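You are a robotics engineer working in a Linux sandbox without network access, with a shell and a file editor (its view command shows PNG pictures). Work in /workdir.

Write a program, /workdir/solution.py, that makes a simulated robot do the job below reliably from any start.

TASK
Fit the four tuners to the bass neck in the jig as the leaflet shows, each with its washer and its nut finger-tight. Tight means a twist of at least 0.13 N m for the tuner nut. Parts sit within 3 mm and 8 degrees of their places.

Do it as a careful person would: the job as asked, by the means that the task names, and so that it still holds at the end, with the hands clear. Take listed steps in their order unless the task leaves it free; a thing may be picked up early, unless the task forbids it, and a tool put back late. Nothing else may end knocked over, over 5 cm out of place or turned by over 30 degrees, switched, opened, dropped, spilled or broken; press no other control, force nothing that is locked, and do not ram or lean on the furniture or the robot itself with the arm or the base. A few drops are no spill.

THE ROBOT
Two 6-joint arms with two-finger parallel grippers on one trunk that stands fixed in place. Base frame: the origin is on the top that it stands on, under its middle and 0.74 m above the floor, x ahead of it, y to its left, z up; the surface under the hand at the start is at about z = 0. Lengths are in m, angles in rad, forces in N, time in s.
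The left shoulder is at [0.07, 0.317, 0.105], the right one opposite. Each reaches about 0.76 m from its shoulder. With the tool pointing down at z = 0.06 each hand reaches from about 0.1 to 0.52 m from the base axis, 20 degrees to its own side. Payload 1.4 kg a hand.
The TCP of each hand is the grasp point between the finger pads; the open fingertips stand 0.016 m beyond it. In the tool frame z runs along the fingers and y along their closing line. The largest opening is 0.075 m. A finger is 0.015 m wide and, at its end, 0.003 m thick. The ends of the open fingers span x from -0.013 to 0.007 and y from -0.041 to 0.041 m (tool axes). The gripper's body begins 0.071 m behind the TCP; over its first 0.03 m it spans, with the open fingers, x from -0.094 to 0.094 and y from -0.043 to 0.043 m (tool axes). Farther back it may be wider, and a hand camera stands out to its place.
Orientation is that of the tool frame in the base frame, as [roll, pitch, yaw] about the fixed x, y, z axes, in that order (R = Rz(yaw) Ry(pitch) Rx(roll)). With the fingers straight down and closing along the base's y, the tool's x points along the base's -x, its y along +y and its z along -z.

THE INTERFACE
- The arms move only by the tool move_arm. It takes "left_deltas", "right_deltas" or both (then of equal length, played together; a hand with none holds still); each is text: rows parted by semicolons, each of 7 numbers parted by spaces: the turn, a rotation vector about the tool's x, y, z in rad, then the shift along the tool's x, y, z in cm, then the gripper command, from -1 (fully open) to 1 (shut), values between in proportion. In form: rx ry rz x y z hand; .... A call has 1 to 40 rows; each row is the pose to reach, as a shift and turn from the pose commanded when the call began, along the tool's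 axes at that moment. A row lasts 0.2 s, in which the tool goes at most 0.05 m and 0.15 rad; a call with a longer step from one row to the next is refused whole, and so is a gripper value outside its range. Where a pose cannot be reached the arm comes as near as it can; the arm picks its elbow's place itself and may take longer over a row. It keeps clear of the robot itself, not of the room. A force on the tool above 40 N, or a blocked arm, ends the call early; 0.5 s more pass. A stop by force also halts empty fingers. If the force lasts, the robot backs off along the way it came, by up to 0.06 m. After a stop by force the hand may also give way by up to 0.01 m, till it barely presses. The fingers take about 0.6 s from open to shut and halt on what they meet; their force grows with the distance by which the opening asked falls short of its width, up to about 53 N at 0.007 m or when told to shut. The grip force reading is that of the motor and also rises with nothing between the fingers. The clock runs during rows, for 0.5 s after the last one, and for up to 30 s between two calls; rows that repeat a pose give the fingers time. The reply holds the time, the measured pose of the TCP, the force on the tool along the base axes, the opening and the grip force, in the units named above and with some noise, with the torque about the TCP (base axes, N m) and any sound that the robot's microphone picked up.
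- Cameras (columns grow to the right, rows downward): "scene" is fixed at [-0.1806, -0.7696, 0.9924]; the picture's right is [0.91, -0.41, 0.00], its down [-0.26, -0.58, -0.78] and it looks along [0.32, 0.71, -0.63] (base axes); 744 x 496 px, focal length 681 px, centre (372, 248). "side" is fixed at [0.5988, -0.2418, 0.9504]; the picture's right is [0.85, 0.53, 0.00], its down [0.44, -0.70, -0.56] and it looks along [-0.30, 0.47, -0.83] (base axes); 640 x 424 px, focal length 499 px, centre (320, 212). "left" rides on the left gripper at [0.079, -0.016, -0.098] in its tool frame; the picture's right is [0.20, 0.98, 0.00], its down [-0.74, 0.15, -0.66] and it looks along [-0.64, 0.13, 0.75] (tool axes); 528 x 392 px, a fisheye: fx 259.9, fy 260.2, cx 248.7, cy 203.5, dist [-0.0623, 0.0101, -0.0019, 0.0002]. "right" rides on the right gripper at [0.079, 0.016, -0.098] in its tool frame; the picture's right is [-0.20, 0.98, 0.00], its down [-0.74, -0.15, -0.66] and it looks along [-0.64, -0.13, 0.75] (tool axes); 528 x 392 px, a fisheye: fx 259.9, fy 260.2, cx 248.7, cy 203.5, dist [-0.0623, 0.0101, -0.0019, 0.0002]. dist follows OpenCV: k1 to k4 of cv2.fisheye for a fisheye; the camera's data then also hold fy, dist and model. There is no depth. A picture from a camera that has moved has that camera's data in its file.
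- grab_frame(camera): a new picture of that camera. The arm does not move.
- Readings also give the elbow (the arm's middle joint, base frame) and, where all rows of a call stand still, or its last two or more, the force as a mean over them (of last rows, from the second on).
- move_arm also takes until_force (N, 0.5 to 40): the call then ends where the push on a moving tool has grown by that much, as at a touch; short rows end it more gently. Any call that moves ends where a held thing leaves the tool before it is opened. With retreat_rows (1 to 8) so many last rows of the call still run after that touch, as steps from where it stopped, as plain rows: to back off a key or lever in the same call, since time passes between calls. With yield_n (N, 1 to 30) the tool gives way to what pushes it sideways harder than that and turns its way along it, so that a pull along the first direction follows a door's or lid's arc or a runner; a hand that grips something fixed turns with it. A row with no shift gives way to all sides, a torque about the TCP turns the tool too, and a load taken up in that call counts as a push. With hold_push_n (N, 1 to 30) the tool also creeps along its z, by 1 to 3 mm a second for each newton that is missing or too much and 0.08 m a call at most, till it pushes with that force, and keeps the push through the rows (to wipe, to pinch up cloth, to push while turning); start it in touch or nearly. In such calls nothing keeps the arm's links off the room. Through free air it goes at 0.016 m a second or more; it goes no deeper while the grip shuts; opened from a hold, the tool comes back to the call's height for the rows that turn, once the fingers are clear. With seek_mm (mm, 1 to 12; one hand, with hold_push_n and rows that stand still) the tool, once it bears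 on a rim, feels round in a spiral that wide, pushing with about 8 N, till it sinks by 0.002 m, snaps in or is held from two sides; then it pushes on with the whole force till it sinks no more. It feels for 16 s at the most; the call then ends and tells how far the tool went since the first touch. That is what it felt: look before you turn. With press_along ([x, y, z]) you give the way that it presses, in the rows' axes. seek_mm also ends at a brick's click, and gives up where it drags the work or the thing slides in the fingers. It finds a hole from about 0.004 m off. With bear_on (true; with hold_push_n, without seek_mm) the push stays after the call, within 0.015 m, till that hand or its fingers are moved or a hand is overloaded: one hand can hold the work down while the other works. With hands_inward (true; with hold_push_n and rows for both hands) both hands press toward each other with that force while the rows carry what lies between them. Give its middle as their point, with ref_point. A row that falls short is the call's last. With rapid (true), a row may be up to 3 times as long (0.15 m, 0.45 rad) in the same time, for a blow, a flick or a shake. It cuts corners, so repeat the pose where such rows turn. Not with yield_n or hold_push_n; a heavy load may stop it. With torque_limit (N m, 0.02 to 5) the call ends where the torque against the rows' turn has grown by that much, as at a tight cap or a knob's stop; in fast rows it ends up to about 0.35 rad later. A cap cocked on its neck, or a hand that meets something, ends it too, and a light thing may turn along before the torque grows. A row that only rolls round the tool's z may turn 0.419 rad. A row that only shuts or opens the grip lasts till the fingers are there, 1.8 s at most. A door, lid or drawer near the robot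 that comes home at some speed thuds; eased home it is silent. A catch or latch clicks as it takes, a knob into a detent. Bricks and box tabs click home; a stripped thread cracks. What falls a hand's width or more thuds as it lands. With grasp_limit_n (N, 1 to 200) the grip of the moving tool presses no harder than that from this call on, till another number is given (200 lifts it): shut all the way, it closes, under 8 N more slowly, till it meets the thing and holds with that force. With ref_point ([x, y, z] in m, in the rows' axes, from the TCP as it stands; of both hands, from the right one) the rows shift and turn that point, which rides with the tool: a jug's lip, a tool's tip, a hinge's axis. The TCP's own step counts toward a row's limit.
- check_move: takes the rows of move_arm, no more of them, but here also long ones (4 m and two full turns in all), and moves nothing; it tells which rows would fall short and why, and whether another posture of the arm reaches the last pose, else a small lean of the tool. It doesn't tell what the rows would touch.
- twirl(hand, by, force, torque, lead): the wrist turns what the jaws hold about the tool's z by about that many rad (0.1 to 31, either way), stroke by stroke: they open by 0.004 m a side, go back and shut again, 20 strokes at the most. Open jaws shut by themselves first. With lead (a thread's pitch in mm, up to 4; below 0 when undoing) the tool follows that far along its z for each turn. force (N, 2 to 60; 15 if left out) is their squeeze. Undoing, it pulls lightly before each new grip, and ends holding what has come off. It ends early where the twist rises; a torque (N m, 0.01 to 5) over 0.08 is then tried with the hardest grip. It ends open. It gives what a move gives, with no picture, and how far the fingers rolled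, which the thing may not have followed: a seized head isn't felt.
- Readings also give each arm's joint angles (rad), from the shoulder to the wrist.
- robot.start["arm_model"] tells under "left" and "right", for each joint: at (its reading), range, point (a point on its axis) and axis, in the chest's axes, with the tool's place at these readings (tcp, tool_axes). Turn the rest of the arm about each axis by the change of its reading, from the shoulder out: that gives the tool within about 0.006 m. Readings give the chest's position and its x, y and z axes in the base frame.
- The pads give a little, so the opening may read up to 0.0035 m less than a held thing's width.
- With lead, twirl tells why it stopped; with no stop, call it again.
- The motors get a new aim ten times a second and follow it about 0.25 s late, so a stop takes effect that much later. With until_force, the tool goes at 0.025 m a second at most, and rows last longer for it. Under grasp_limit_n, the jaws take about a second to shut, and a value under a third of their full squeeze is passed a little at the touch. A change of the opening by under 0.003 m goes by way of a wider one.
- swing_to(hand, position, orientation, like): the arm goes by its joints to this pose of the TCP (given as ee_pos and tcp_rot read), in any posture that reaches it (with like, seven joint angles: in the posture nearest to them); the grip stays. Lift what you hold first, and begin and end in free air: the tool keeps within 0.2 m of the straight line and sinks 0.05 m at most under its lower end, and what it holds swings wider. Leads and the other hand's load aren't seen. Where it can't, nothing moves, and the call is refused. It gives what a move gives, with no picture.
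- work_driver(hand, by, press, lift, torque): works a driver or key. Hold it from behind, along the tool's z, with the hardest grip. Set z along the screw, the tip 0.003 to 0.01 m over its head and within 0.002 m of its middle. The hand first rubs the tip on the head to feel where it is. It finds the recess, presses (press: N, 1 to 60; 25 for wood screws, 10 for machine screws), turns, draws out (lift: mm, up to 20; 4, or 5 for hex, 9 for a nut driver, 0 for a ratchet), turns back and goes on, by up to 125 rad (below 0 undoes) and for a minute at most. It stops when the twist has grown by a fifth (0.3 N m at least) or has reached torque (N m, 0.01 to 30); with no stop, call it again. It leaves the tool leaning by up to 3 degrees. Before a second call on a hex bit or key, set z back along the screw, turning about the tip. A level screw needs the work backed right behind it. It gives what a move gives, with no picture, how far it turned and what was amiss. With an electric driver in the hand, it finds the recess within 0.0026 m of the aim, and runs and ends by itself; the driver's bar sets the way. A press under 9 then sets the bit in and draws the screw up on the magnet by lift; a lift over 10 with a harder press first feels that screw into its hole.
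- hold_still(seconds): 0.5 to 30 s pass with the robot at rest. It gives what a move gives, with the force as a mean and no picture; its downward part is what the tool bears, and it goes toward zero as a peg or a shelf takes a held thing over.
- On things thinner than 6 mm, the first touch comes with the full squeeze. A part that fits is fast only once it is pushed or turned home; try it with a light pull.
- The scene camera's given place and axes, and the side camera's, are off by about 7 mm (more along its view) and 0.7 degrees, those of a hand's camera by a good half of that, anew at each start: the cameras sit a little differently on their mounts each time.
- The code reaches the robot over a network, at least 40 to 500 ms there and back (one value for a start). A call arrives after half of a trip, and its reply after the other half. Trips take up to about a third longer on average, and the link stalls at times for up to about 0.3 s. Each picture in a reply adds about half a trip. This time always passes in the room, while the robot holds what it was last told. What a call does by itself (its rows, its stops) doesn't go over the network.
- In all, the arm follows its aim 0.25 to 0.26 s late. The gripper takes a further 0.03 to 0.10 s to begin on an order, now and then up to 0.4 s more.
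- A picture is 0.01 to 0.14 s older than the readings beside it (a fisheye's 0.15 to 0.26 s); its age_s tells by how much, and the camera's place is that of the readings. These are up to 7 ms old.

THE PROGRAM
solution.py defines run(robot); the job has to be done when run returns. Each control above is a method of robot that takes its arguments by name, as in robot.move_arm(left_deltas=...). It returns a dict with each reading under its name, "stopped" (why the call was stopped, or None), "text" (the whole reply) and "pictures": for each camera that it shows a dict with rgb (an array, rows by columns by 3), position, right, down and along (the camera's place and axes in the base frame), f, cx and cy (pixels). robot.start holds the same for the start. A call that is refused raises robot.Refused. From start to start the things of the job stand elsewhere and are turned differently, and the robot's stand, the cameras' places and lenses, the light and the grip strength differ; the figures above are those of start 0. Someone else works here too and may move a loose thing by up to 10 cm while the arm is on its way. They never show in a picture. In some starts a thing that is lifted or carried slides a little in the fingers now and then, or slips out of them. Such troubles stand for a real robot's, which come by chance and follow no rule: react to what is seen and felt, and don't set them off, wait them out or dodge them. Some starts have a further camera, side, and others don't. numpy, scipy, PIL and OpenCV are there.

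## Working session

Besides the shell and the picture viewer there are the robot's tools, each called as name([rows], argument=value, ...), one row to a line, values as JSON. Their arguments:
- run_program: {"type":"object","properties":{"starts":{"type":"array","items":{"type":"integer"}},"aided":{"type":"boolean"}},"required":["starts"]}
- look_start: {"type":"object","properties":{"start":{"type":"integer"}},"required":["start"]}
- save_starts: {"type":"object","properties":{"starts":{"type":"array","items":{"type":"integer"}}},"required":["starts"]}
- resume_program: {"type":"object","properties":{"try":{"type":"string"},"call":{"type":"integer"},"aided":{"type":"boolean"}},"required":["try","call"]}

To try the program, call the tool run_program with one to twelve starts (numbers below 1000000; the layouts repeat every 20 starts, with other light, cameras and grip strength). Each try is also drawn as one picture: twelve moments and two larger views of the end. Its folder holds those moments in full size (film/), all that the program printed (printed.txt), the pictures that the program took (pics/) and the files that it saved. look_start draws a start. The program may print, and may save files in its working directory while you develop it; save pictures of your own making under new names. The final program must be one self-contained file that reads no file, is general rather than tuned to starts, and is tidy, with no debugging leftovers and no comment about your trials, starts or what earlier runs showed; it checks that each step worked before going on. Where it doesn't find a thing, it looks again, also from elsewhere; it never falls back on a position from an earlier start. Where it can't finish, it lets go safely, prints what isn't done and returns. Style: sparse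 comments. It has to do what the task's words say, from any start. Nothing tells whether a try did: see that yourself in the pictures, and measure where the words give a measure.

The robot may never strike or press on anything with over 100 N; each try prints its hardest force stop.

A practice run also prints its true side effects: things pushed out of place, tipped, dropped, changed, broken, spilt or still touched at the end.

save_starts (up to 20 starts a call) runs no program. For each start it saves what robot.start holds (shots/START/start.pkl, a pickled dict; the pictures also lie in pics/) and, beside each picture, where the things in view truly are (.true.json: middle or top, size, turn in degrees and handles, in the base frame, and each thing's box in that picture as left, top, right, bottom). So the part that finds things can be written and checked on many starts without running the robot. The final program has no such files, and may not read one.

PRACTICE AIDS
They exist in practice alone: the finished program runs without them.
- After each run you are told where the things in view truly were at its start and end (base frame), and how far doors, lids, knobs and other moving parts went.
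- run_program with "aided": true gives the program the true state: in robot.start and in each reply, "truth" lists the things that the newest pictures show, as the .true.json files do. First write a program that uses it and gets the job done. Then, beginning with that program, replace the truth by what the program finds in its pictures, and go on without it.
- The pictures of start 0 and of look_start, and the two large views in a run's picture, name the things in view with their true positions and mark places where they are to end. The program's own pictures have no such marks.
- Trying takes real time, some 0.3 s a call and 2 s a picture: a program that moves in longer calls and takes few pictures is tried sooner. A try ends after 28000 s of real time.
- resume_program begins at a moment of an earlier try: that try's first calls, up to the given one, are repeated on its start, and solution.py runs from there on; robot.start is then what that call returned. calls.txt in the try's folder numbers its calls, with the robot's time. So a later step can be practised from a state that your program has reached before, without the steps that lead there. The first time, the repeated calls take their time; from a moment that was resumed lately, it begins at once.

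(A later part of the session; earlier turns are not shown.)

View /workdir/v/c0.png

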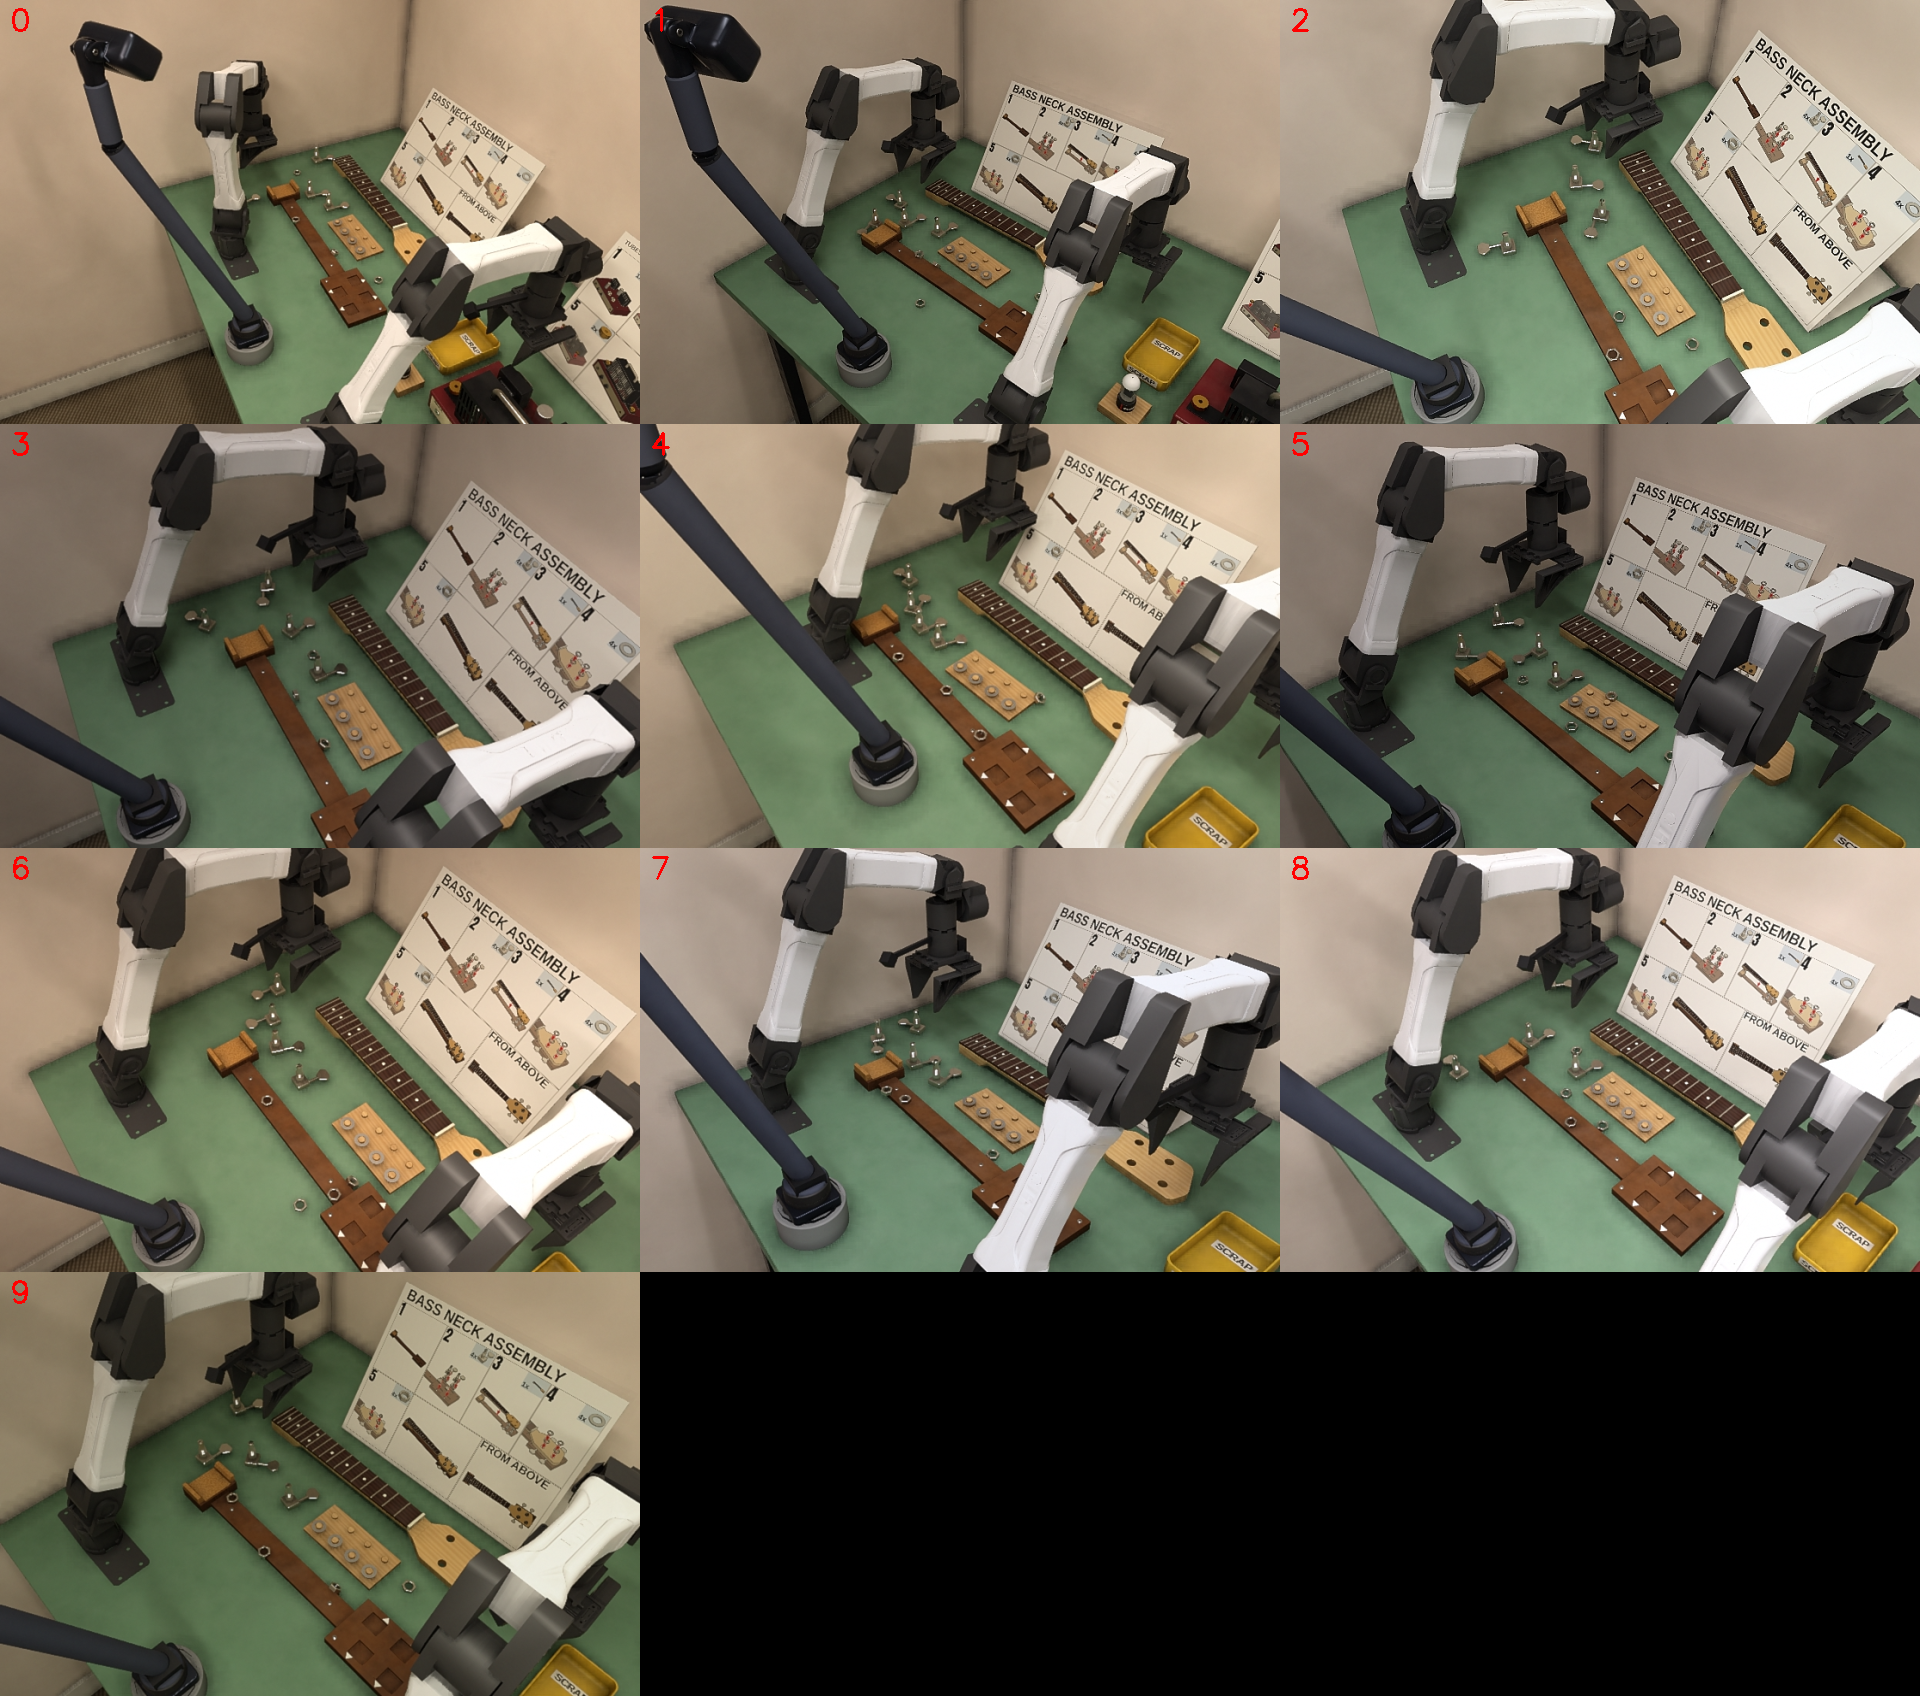

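View /workdir/v/c1.png

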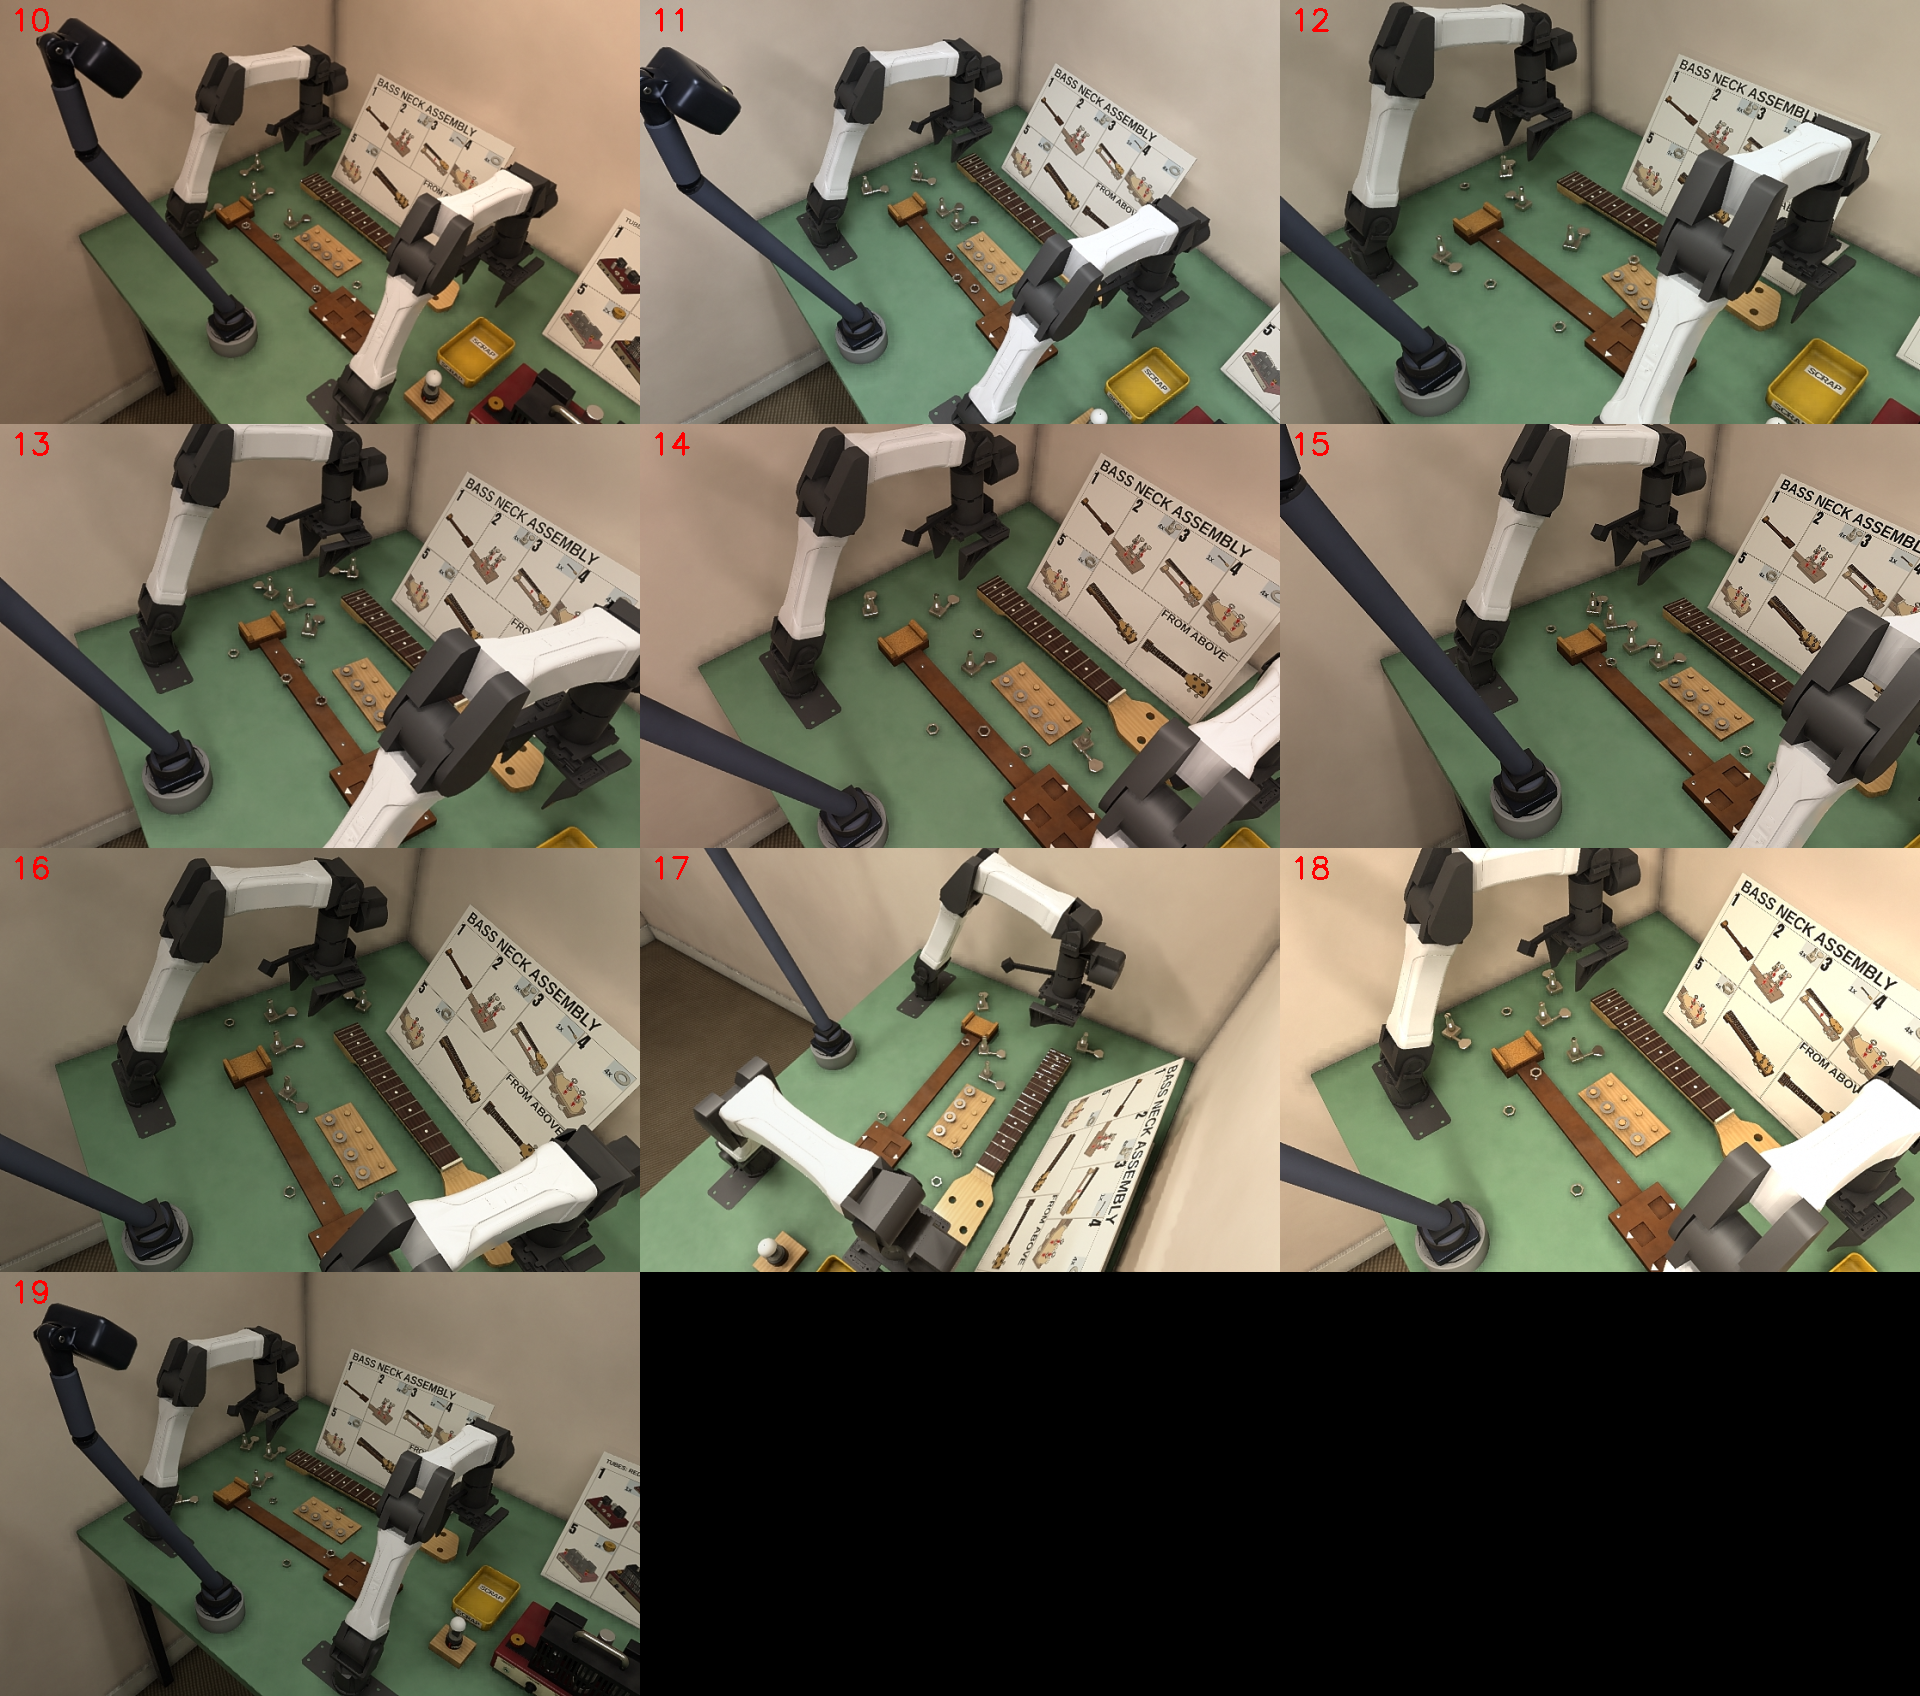

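look_start(start=16)

```text
time_s: 0.0
left_ee_pos: [0.3976, 0.2955, 0.1031]
left_tcp_rot: [-3.135, -0.013, -3.138]
left_force: [0.2, 0.5, 0.1]
left_torque: [-0.01, -0.04, -0.01]
left_width: 0.0751
left_grip_force: 0.0
left_joint angles: [0.007, 0.44, 0.0, 1.375, 1.339, 1.562, 0.01]
left_elbow: [0.1919, 0.2975, 0.344]
right_ee_pos: [0.3975, -0.2956, 0.1263]
right_tcp_rot: [3.137, -0.025, 3.14]
right_force: [0.7, 0.0, 0.5]
right_torque: [-0.03, 0.03, 0.02]
right_width: 0.0748
right_grip_force: 0.0
right_joint angles: [0.009, 0.457, 0.0, 1.262, 1.449, 1.566, 0.01]
right_elbow: [0.1978, -0.2983, 0.3412]
chest position: [0.0001, -0.0001, 0.105]
chest axes: [[1.0, 0.0, 0.0], [0.0, 1.0, 0.0], [0.0, 0.0, 1.0]]
pictures: runs/002_start16/pics/000_scene.png, runs/002_start16/pics/000_right.png, runs/002_start16/pics/000_left.png, runs/002_start16/pics/000_side.png
```

View /workdir/runs/002_start16/pics/000_side.png

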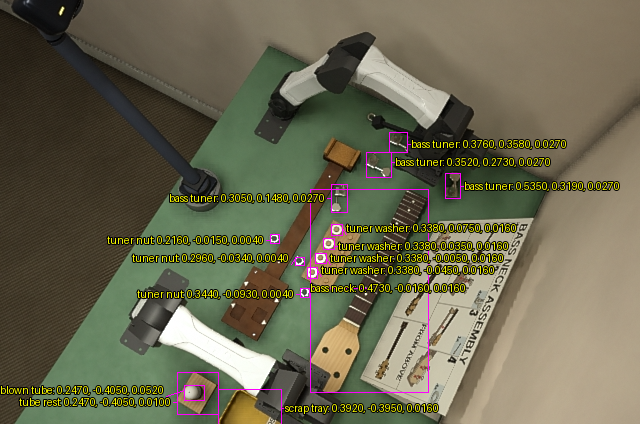

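```bash
cd /workdir; ls -R runs | head -30; python3 -c "
import cv2, numpy as np
a=cv2.imread('shots/16/pics/000_scene.png')[60:380,410:744]
cv2.imwrite('v/a.png',cv2.resize(a,None,fx=4,fy=4,interpolation=cv2.INTER_CUBIC))
ims=[]
for i in (1,2,5,9,13,16):
    ims.append(cv2.imread(f'shots/{i}/pics/000_left.png'))
cv2.imwrite('v/b.png',np.vstack([np.hstack(ims[:3]),np.hstack(ims[3:])]))
"
```

```text
runs:
002_start16

runs/002_start16:
pics

runs/002_start16/pics:
000_left.json
000_left.png
000_right.json
000_right.png
000_scene.json
000_scene.png
000_side.json
000_side.png
```

View /workdir/v/a.png

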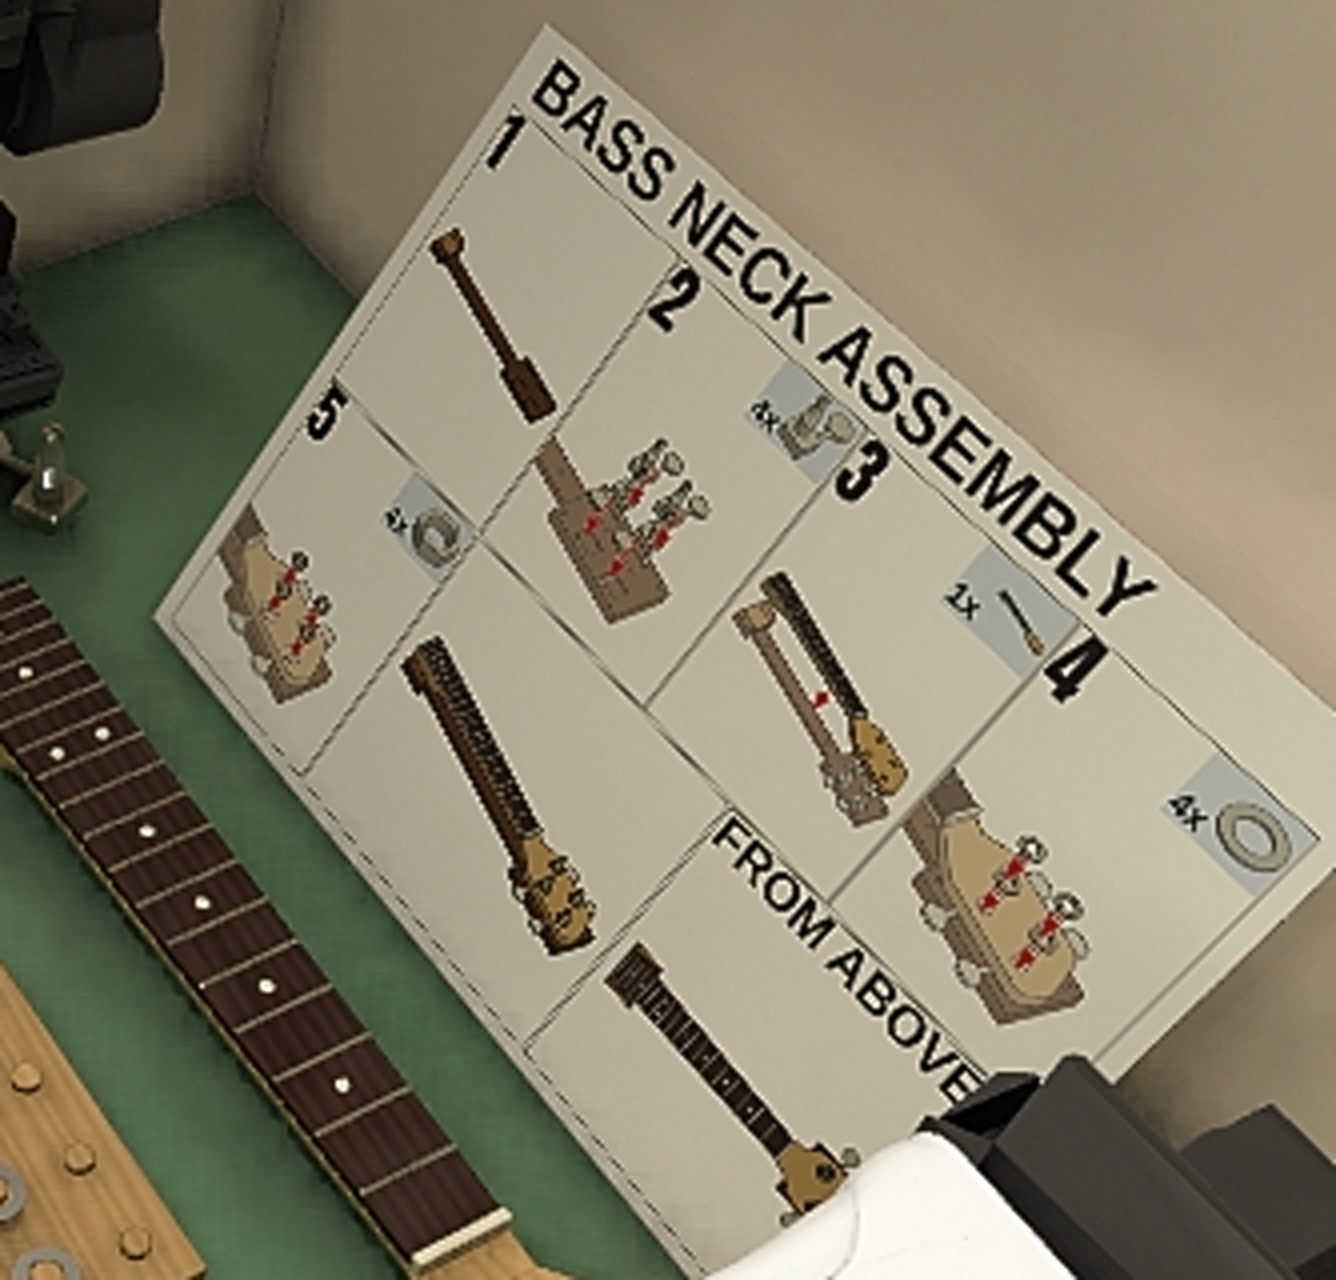

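View /workdir/v/b.png

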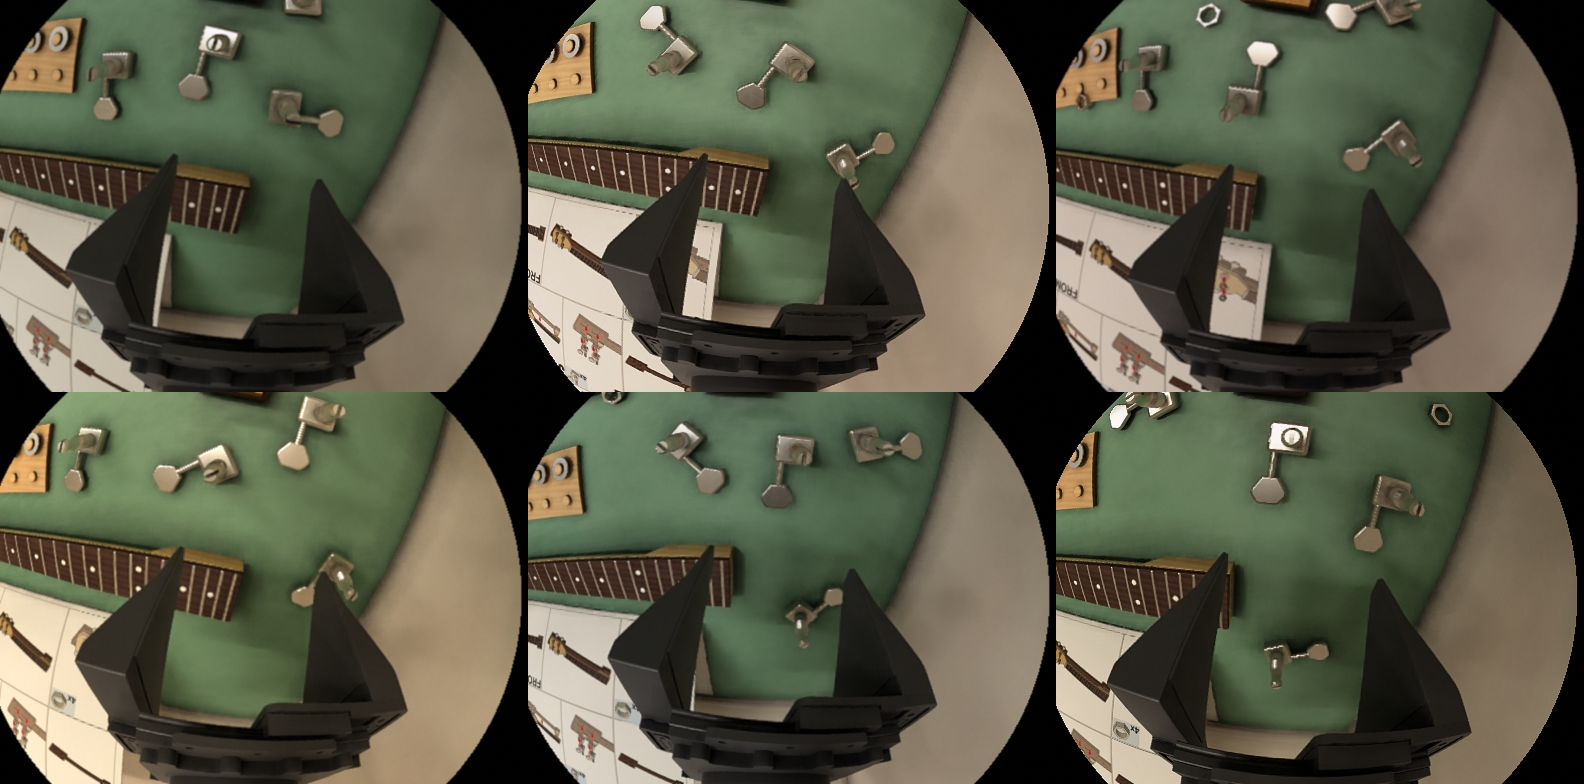

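```bash
cd /workdir; pip list 2>/dev/null; cat > kin.py <<'EOF'
import numpy as np, pickle
from scipy.spatial.transform import Rotation as Rot
np.set_printoptions(precision=4, suppress=True, linewidth=160)
def fk(m, q, pts=False):
    R=np.eye(3); t=np.zeros(3); P=[];A=[]
    for a0,p,ax,qq in zip(m['at'],m['point'],m['axis'],q):
        p=np.array(p); ax=np.array(ax)
        P.append(R@p+t); A.append(R@ax)
        if not ax.any(): continue
        r=Rot.from_rotvec(ax/np.linalg.norm(ax)*(qq-a0)).as_matrix()
        t=R@(p-r@p)+t; R=R@r
    o=np.array([0,0,.105])
    out=(R@np.array(m['tcp'])+t+o, R@np.array(m['tool_axes']).T)
    return out+(np.array(P)+o,np.array(A)) if pts else out
if __name__=='__main__':
    for i in (0,1,5):
        s=pickle.load(open(f'shots/{i}/start.pkl','rb'))
        for h in ('left','right'):
            m=s['arm_model'][h]
            p,R,P,A=fk(m,[0,0,0,np.pi/2,np.pi/2,np.pi/2,0],True)
            print(i,h,p,'\n',np.hstack([P,A]),'\n',R) if i==1 else print(i,h,p)
EOF
python3 kin.py
```

```text
0 left [0.281  0.3    0.1888]
0 right [ 0.281  -0.3     0.1888]
1 left [0.281  0.3    0.1887] 
 [[ 0.06    0.3     0.0641  0.      0.     -1.    ]
 [ 0.08    0.3     0.105  -0.0001  1.      0.    ]
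 [ 0.08    0.3     0.105   0.      0.      0.    ]
 [ 0.08    0.3     0.369  -0.0001  1.     -0.    ]
 [ 0.325   0.3     0.429  -0.0001  1.     -0.    ]
 [ 0.3645  0.3     0.355   1.      0.0001 -0.0001]
 [ 0.325   0.3     0.3197  0.0001 -0.      1.    ]] 
 [[-1.     -0.     -0.0001]
 [-0.      1.      0.    ]
 [ 0.0001  0.     -1.    ]]
1 right [ 0.2809 -0.3     0.1887] 
 [[ 0.06   -0.3     0.0641  0.      0.      1.    ]
 [ 0.08   -0.3     0.105   0.      1.      0.    ]
 [ 0.08   -0.3     0.105   0.      0.      0.    ]
 [ 0.08   -0.3     0.369   0.      1.     -0.    ]
 [ 0.325  -0.3     0.429   0.      1.     -0.    ]
 [ 0.3645 -0.3     0.3549 -1.     -0.      0.0002]
 [ 0.325  -0.3     0.3197 -0.0002  0.     -1.    ]] 
 [[-1.     -0.0001 -0.0002]
 [-0.0001  1.      0.    ]
 [ 0.0002  0.0001 -1.    ]]
5 left [0.281  0.3    0.1887]
5 right [ 0.2809 -0.3     0.1887]
```

```bash
cd /workdir; cat > solution.py <<'EOF'
import numpy as np, time, os, pickle, sys
from scipy.spatial.transform import Rotation as Rot
def show(tag, r, t0):
    print(tag, 'wall %.2f'%(time.time()-t0), list(r['pictures']), r['stopped'])
    print(r['text'])
def run(robot):
    print(os.getcwd(), sys.version, os.cpu_count(), [a for a in dir(robot) if a[0]!='_'])
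    t=time.time(); r=robot.move_arm(right_deltas='0 0 0 0 0 0 -1'); show('zero',r,t)
    print([k for k in r])
    t=time.time(); r=robot.swing_to(hand='right',position=[0.28,-0.17,0.12],orientation=[np.pi,0,np.pi]); show('swing',r,t)
    t=time.time(); r=robot.hold_still(seconds=1); show('hold',r,t)
    t=time.time(); r=robot.grab_frame(camera='right'); show('grab',r,t)
    t=time.time(); r=robot.check_move(right_deltas='0 0 0 0 20 0 -1; 0 0 0 0 40 0 -1'); print(r, time.time()-t)
    t=time.time(); r=robot.move_arm(right_deltas='0 0 0 0 0 2 -1;0 0 0 0 0 4 -1;0 0 0 0 0 5 -1'); show('down',r,t)
    t=time.time(); r=robot.grab_frame(camera='right'); show('grab',r,t)
    t=time.time(); r=robot.grab_frame(camera='scene'); show('grab',r,t)
    print(r.get('truth'))
EOF
```

```text
(no output)
```

run_program(starts=[16], aided=true)

```text
start 16: the program ran to its end; ended at 6 s after 8 calls; force stops 0; side effects: none; picture: runs/003_start16/film.png
truly, at the start (base frame, m): bass neck middle [0.473, -0.016, 0.016], turned -89.0 degrees; bass tuner middle [0.376, 0.358, 0.027], turned -88.0 degrees; tuner washer middle [0.338, 0.075, 0.016], turned 90.0 degrees; bass tuner middle [0.352, 0.273, 0.027], turned -88.0 degrees; tuner washer middle [0.338, 0.035, 0.016], turned 90.0 degrees; bass tuner middle [0.305, 0.148, 0.027], turned -156.0 degrees; tuner washer middle [0.338, -0.005, 0.016], turned 90.0 degrees; bass tuner middle [0.535, 0.319, 0.027], turned 25.0 degrees; tuner washer middle [0.338, -0.045, 0.016], turned 90.0 degrees; tuner nut middle [0.296, -0.034, 0.004], turned 172.0 degrees; tuner nut middle [0.272, 0.387, 0.004], turned 148.0 degrees; tuner nut middle [0.344, -0.093, 0.004], turned -166.0 degrees; tuner nut middle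 [0.216, -0.015, 0.004], turned 96.0 degrees; scrap tray middle [0.392, -0.395, 0.016], turned -90.0 degrees; blown tube middle [0.247, -0.405, 0.052], turned -90.0 degrees; tube rest middle [0.247, -0.405, 0.01], turned -90.0 degrees
truly, at the end (base frame, m): bass neck middle [0.473, -0.016, 0.016], turned -89.0 degrees; bass tuner middle [0.376, 0.358, 0.027], turned -88.0 degrees; tuner washer middle [0.338, 0.075, 0.016], turned 90.0 degrees; bass tuner middle [0.352, 0.273, 0.027], turned -88.0 degrees; tuner washer middle [0.338, 0.035, 0.016], turned 90.0 degrees; bass tuner middle [0.305, 0.148, 0.027], turned -156.0 degrees; tuner washer middle [0.338, -0.005, 0.016], turned 90.0 degrees; bass tuner middle [0.535, 0.319, 0.027], turned 25.0 degrees; tuner washer middle [0.338, -0.045, 0.016], turned 90.0 degrees; tuner nut middle [0.296, -0.034, 0.004], turned 172.0 degrees; tuner nut middle [0.272, 0.387, 0.004], turned 148.0 degrees; tuner nut middle [0.344, -0.093, 0.004], turned -166.0 degrees; tuner nut middle [0.216, -0.015, 0.004], turned 96.0 degrees; peg board middle [0.357, 0.015, 0.01], turned -90.0 degrees; blown tube middle [0.247, -0.405, 0.052], turned -90.0 degrees; tube rest middle [0.247, -0.405, 0.01], turned -90.0 degrees
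oints allow a turn about the tool's z of: [1.571, -2.618]
chest position: [0.0001, -0.0001, 0.105]
chest axes: [[1.0, 0.0, 0.0], [0.0, 1.0, 0.0], [0.0, 0.0, 1.0]]
grab wall 1.94 ['right'] None
taken
grab wall 1.07 ['scene'] None
taken
[{'name': 'bass neck', 'centre': [0.473, -0.016, 0.016], 'size': [0.528, 0.088, 0.031], 'yaw': -89.0, 'tilt': 0, 'foot_top_z': [0.0, 0.031]}, {'name': 'bass tuner', 'centre': [0.376, 0.358, 0.027], 'size': [0.037, 0.066, 0.054], 'yaw': -88.0, 'tilt': 0, 'foot_top_z': [0.0, 0.054]}, {'name': 'tuner washer', 'centre': [0.338, 0.075, 0.016], 'size': [0.025, 0.025, 0.002], 'yaw': 90.0, 'tilt': 0, 'foot_top_z': [0.015, 0.017]}, {'name': 'bass tuner', 'centre': [0.352, 0.273, 0.027], 'size': [0.037, 0.066, 0.054], 'yaw': -88.0, 'tilt': 0, 'foot_top_z': [0.0, 0.054]}, {'name': 'tuner washer', 'centre': [0.338, 0.035, 0.016], 'size': [0.025, 0.025, 0.002], 'yaw': 90.0, 'tilt': 0, 'foot_top_z': [0.015, 0.017]}, {'name': 'bass tuner', 'centre': [0.305, 0.148, 0.027], 'size': [0.037, 0.066, 0.054], 'yaw': -156.0, 'tilt': 0, 'foot_top_z': [0.0, 0.054]}, {'name': 'tuner washer', 'centre': [0.338, -0.005, 0.016], 'size': [0.025, 0.025, 0.002], 'yaw': 90.0, 'tilt': 0, 'foot_top_z': [0.015, 0.017]}, {'name': 'bass tuner', 'centre': [0.535, 0.319, 0.027], 'size': [0.037, 0.066, 0.054], 'yaw': 25.0, 'tilt': 0, 'foot_top_z': [0.0, 0.054]}, {'name': 'tuner washer', 'centre': [0.338, -0.045, 0.016], 'size': [0.025, 0.025, 0.002], 'yaw': 90.0, 'tilt': 0, 'foot_top_z': [0.015, 0.017]}, {'name': 'tuner nut', 'centre': [0.296, -0.034, 0.004], 'size': [0.019, 0.022, 0.007], 'yaw': 172.0, 'tilt': 180, 'foot_top_z': [0.0, 0.007]}, {'name': 'tuner nut', 'centre': [0.272, 0.387, 0.004], 'size': [0.019, 0.022, 0.007], 'yaw': 148.0, 'tilt': 0, 'foot_top_z': [0.0, 0.007]},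 {'name': 'tuner nut', 'centre': [0.344, -0.093, 0.004], 'size': [0.019, 0.022, 0.007], 'yaw': -166.0, 'tilt': 0, 'foot_top_z': [0.0, 0.007]}, {'name': 'tuner nut', 'centre': [0.216, -0.015, 0.004], 'size': [0.019, 0.022, 0.007], 'yaw': 96.0, 'tilt': 0, 'foot_top_z': [0.0, 0.007]}, {'name': 'peg board', 'centre': [0.357, 0.015, 0.01], 'size': [0.16, 0.076, 0.02], 'yaw': -90.0, 'tilt': 0, 'foot_top_z': [0.0, 0.02]}, {'name': 'blown tube', 'centre': [0.247, -0.405, 0.052], 'size': [0.032, 0.032, 0.086], 'yaw': -90.0, 'tilt': 0, 'foot_top_z': [0.009, 0.095]}, {'name': 'tube rest', 'centre': [0.247, -0.405, 0.01], 'size': [0.07, 0.06, 0.02], 'yaw': -90.0, 'tilt': 0, 'foot_top_z': [0.0, 0.02]}]
```

```bash
cd /workdir; ls -R runs/003_start16 | tr '\n' ' '; head -c 7000 runs/003_start16/printed.txt; cat runs/003_start16/calls.txt
```

```text
runs/003_start16: calls.txt film film.png pics printed.txt solution.py  runs/003_start16/film: 00_0s.png 01_0s.png 02_5s.png 03_5s.png 04_5s.png 05_5s.png 06_5s.png 07_5s.png 08_5s.png 09_5s.png 10_6s.png 11_6s.png  runs/003_start16/pics: 000_left.json 000_left.png 000_right.json 000_right.png 000_scene.json 000_scene.png 000_side.json 000_side.png 004_right.json 004_right.png 008_right.json 008_right.png 009_scene.json 009_scene.png /workdir/runs/003_start16 3.13.15 (main, Aug  5 2026, 12:25:43) [GCC 15.3.0] 2 ['Refused', 'start']
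zero wall 0.84 [] None
time_s: 0.8
left_ee_pos: [0.3977, 0.2953, 0.1031]
left_tcp_rot: [-3.133, -0.013, -3.138]
left_force: [0.1, 0.0, 0.8]
left_mean force: [-0.13, -0.02, 0.01]
left_torque: [0.01, 0.0, -0.01]
left_width: 0.0751
left_grip_force: 0.1
left_joint angles: [0.009, 0.44, 0.0, 1.375, 1.339, 1.562, 0.012]
left_elbow: [0.1919, 0.2975, 0.344]
right_ee_pos: [0.3975, -0.2954, 0.1263]
right_tcp_rot: [3.137, -0.026, 3.141]
right_force: [0.2, -0.2, -0.1]
right_mean force: [-0.1, 0.23, 0.0]
right_torque: [-0.02, -0.02, 0.01]
right_width: 0.0748
right_grip_force: 0.0
right_joint angles: [0.009, 0.457, 0.0, 1.262, 1.449, 1.564, 0.01]
right_elbow: [0.1978, -0.2983, 0.3412]
right joints allow a turn about the tool's z of: [2.094, -2.094]
chest position: [0.0001, -0.0001, 0.105]
chest axes: [[1.0, 0.0, 0.0], [0.0, 1.0, 0.0], [0.0, 0.0, 1.0]]
['stopped', 'text', 'time_s', 'left_ee_pos', 'left_tcp_rot', 'left_force', 'left_mean force', 'left_torque', 'left_width', 'left_grip_force', 'left_joint angles', 'left_elbow', 'right_ee_pos', 'right_tcp_rot', 'right_force', 'right_mean force', 'right_torque', 'right_width', 'right_grip_force', 'right_joint angles', 'right_elbow', "right joints allow a turn about the tool's z of", 'chest position', 'chest axes', 'truth', 'pictures']
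swing wall 1.16 [] None
time_s: 2.0
left_ee_pos: [0.3977, 0.2953, 0.1031]
left_tcp_rot: [-3.133, -0.013, -3.138]
left_force: [1.0, 0.0, 0.0]
left_torque: [-0.02, -0.02, 0.01]
left_width: 0.0751
left_grip_force: 0.2
left_joint angles: [0.009, 0.44, 0.0, 1.375, 1.339, 1.562, 0.01]
left_elbow: [0.1919, 0.2975, 0.344]
right_ee_pos: [0.2822, -0.1689, 0.1195]
right_tcp_rot: [3.133, -0.009, -3.138]
right_force: [3.0, 1.1, 0.7]
right_torque: [0.05, 0.02, 0.04]
right_width: 0.0748
right_grip_force: 0.0
right_joint angles: [0.452, 0.096, 0.0, 1.749, 1.3, 1.559, 0.447]
right_elbow: [0.0987, -0.2801, 0.3678]
chest position: [0.0001, -0.0001, 0.105]
chest axes: [[1.0, 0.0, 0.0], [0.0, 1.0, 0.0], [0.0, 0.0, 1.0]]
hold wall 1.45 [] None
time_s: 3.6
left_ee_pos: [0.3977, 0.2953, 0.1031]
left_tcp_rot: [-3.133, -0.013, -3.138]
left_force: [0.0, 0.0, 0.0]
left_mean force: [-0.13, -0.08, -0.18]
left_torque: [-0.02, -0.01, 0.01]
left_width: 0.0751
left_grip_force: 0.0
left_joint angles: [0.009, 0.44, 0.0, 1.375, 1.339, 1.562, 0.012]
left_elbow: [0.1919, 0.2975, 0.344]
right_ee_pos: [0.2818, -0.1695, 0.1194]
right_tcp_rot: [3.138, -0.005, -3.138]
right_force: [2.1, 0.0, 1.2]
right_mean force: [2.0, 0.48, 0.75]
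right_torque: [0.04, -0.02, 0.0]
right_width: 0.0748
right_grip_force: 0.0
right_joint angles: [0.454, 0.094, 0.0, 1.751, 1.3, 1.566, 0.449]
right_elbow: [0.0985, -0.2813, 0.3684]
chest position: [0.0001, -0.0001, 0.105]
chest axes: [[1.0, 0.0, 0.0], [0.0, 1.0, 0.0], [0.0, 0.0, 1.0]]
grab wall 1.80 ['right'] None
taken
{'stopped': None, 'text': 'right hand would fall short: row 2 (row 2: joint 4 at its end (1 is at the shoulder); short by 0.178 m and 0.0 rad; no clear posture reaches the last pose from here)', 'right hand would fall short': 'row 2 (row 2: joint 4 at its end (1 is at the shoulder); short by 0.178 m and 0.0 rad; no clear posture reaches the last pose from here)', 'truth': [{'name': 'bass neck', 'centre': [0.473, -0.016, 0.016], 'size': [0.528, 0.088, 0.031], 'yaw': -89.0, 'tilt': 0, 'foot_top_z': [0.0, 0.031]}, {'name': 'bass tuner', 'centre': [0.376, 0.358, 0.027], 'size': [0.037, 0.066, 0.054], 'yaw': -88.0, 'tilt': 0, 'foot_top_z': [0.0, 0.054]}, {'name': 'tuner washer', 'centre': [0.338, 0.075, 0.016], 'size': [0.025, 0.025, 0.002], 'yaw': 90.0, 'tilt': 0, 'foot_top_z': [0.015, 0.017]}, {'name': 'bass tuner', 'centre': [0.352, 0.273, 0.027], 'size': [0.037, 0.066, 0.054], 'yaw': -88.0, 'tilt': 0, 'foot_top_z': [0.0, 0.054]}, {'name': 'tuner washer', 'centre': [0.338, 0.035, 0.016], 'size': [0.025, 0.025, 0.002], 'yaw': 90.0, 'tilt': 0, 'foot_top_z': [0.015, 0.017]}, {'name': 'bass tuner', 'centre': [0.305, 0.148, 0.027], 'size': [0.037, 0.066, 0.054], 'yaw': -156.0, 'tilt': 0, 'foot_top_z': [0.0, 0.054]}, {'name': 'tuner washer', 'centre': [0.338, -0.005, 0.016], 'size': [0.025, 0.025, 0.002], 'yaw': 90.0, 'tilt': 0, 'foot_top_z': [0.015, 0.017]}, {'name': 'bass tuner', 'centre': [0.535, 0.319, 0.027], 'size': [0.037, 0.066, 0.054], 'yaw': 25.0, 'tilt':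 0, 'foot_top_z': [0.0, 0.054]}, {'name': 'tuner washer', 'centre': [0.338, -0.045, 0.016], 'size': [0.025, 0.025, 0.002], 'yaw': 90.0, 'tilt': 0, 'foot_top_z': [0.015, 0.017]}, {'name': 'tuner nut', 'centre': [0.296, -0.034, 0.004], 'size': [0.019, 0.022, 0.007], 'yaw': 172.0, 'tilt': 180, 'foot_top_z': [0.0, 0.007]}, {'name': 'tuner nut', 'centre': [0.272, 0.387, 0.004], 'size': [0.019, 0.022, 0.007], 'yaw': 148.0, 'tilt': 0, 'foot_top_z': [0.0, 0.007]}, {'name': 'tuner nut', 'centre': [0.344, -0.093, 0.004], 'size': [0.019, 0.022, 0.007], 'yaw': -166.0, 'tilt': 0, 'foot_top_z': [0.0, 0.007]}, {'name': 'tuner nut', 'centre': [0.216, -0.015, 0.004], 'size': [0.019, 0.022, 0.007], 'yaw': 96.0, 'tilt': 0, 'foot_top_z': [0.0, 0.007]}, {'name': 'peg board', 'centre': [0.357, 0.015, 0.01], 'size': [0.16, 0.076, 0.02], 'yaw': -90.0, 'tilt': 0, 'foot_top_z': [0.0, 0.02]}, {'name': 'blown tube', 'centre': [0.247, -0.405, 0.052], 'size': [0.032, 0.032, 0.086], 'yaw': -90.0, 'tilt': 0, 'foot_top_z': [0.009, 0.095]}, {'name': 'tube rest', 'centre': [0.247, -0.405, 0.01], 'size': [0.07, 0.06, 0.02], 'yaw': -90.0, 'tilt': 0, 'foot_top_z': [0.0, 0.02]}], 'pictures': {}} 0.34412240982055664
down wall 1.21 [] None
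time_s: 5.1
left_ee_pos: [0.3977, 0.2953, 0.1031]
left_tcp_rot: [-3.133, -0.013, -3.138]
left_force: [0.5, 0.4, -0.8]
left_torque: [-0.02, 0.0, 0.01]
left_width: 0.0751
left_grip_force: 0.1
left_joint angles: [0.009, 0.44, 0.0, 1.375, 1.339, 1.562, 0.012]
left_elbow: [0.1919, 0.2975, 0.344]
right_ee_pos: [0.2808, -0.1699, 0.0746]
right_tcp_rot: [3.131, 0.009, -3.138]
right_force: [0.5, -0.2, 0.6]
right_torque: [0.03, 0.04, 0.0]
right_width: 0.0748
right_grip_force: 0.2
right_joint angles: [0.454, 0.096, 0.0, 1.925, 1.108, 1.566, 0.452]
right_elbow: [0.1032, -0.2818, 0.3682]
right joints allow a turn about the tool's z of: [1.571, -2.618]
chest position: [0.0001, -0.0001, 0.105]
chest axes: [[1.0, 0.0, 0.0], [0.0, 1.0, 0.0], [0.0, 0.0, 1.0]]
grab wall 1.94 ['right'] None
taken
grab wall 1.07 ['scene'] None
taken
[{'name': 'bass neck', 'centre': [0.473, -0.016, 0.016], 'size': [0.528, 0.088, 0.031], 'yaw': -89.0, 'tilt': 0, 'foot_top_z': [0.0, 0.031]}, {'name': 'bass tuner', 'centre': [0.376, 0.358, 0.027], 'size': [0.037, 0.066, 0.054], 'yaw': -88.0, 'tilt': 0, 'foot_top_z': [0.0, 0.054]}, {'name': 'tuner washer', 'centre': [0.338, 0.075, 0.016], 'size': [0.025, 0.025, 0.002], 'yaw': 90.0, 'tilt': 0, 'foot_top_z': [0.015, 0.017]}, {'name': 'bass tuner', 'centre': [0.352, 0.273, 0.027], 'size': [0.037, 0.066, 0.054], 'yaw': -88.0, 'tilt': 0, 'foot_top_z': [0.0, 0.1 0.8 s move_arm
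2 2.0 s swing_to
3 3.6 s hold_still
4 3.7 s grab_frame
5 3.9 s check_move
6 5.1 s move_arm
7 5.2 s grab_frame
8 5.4 s grab_frame
```

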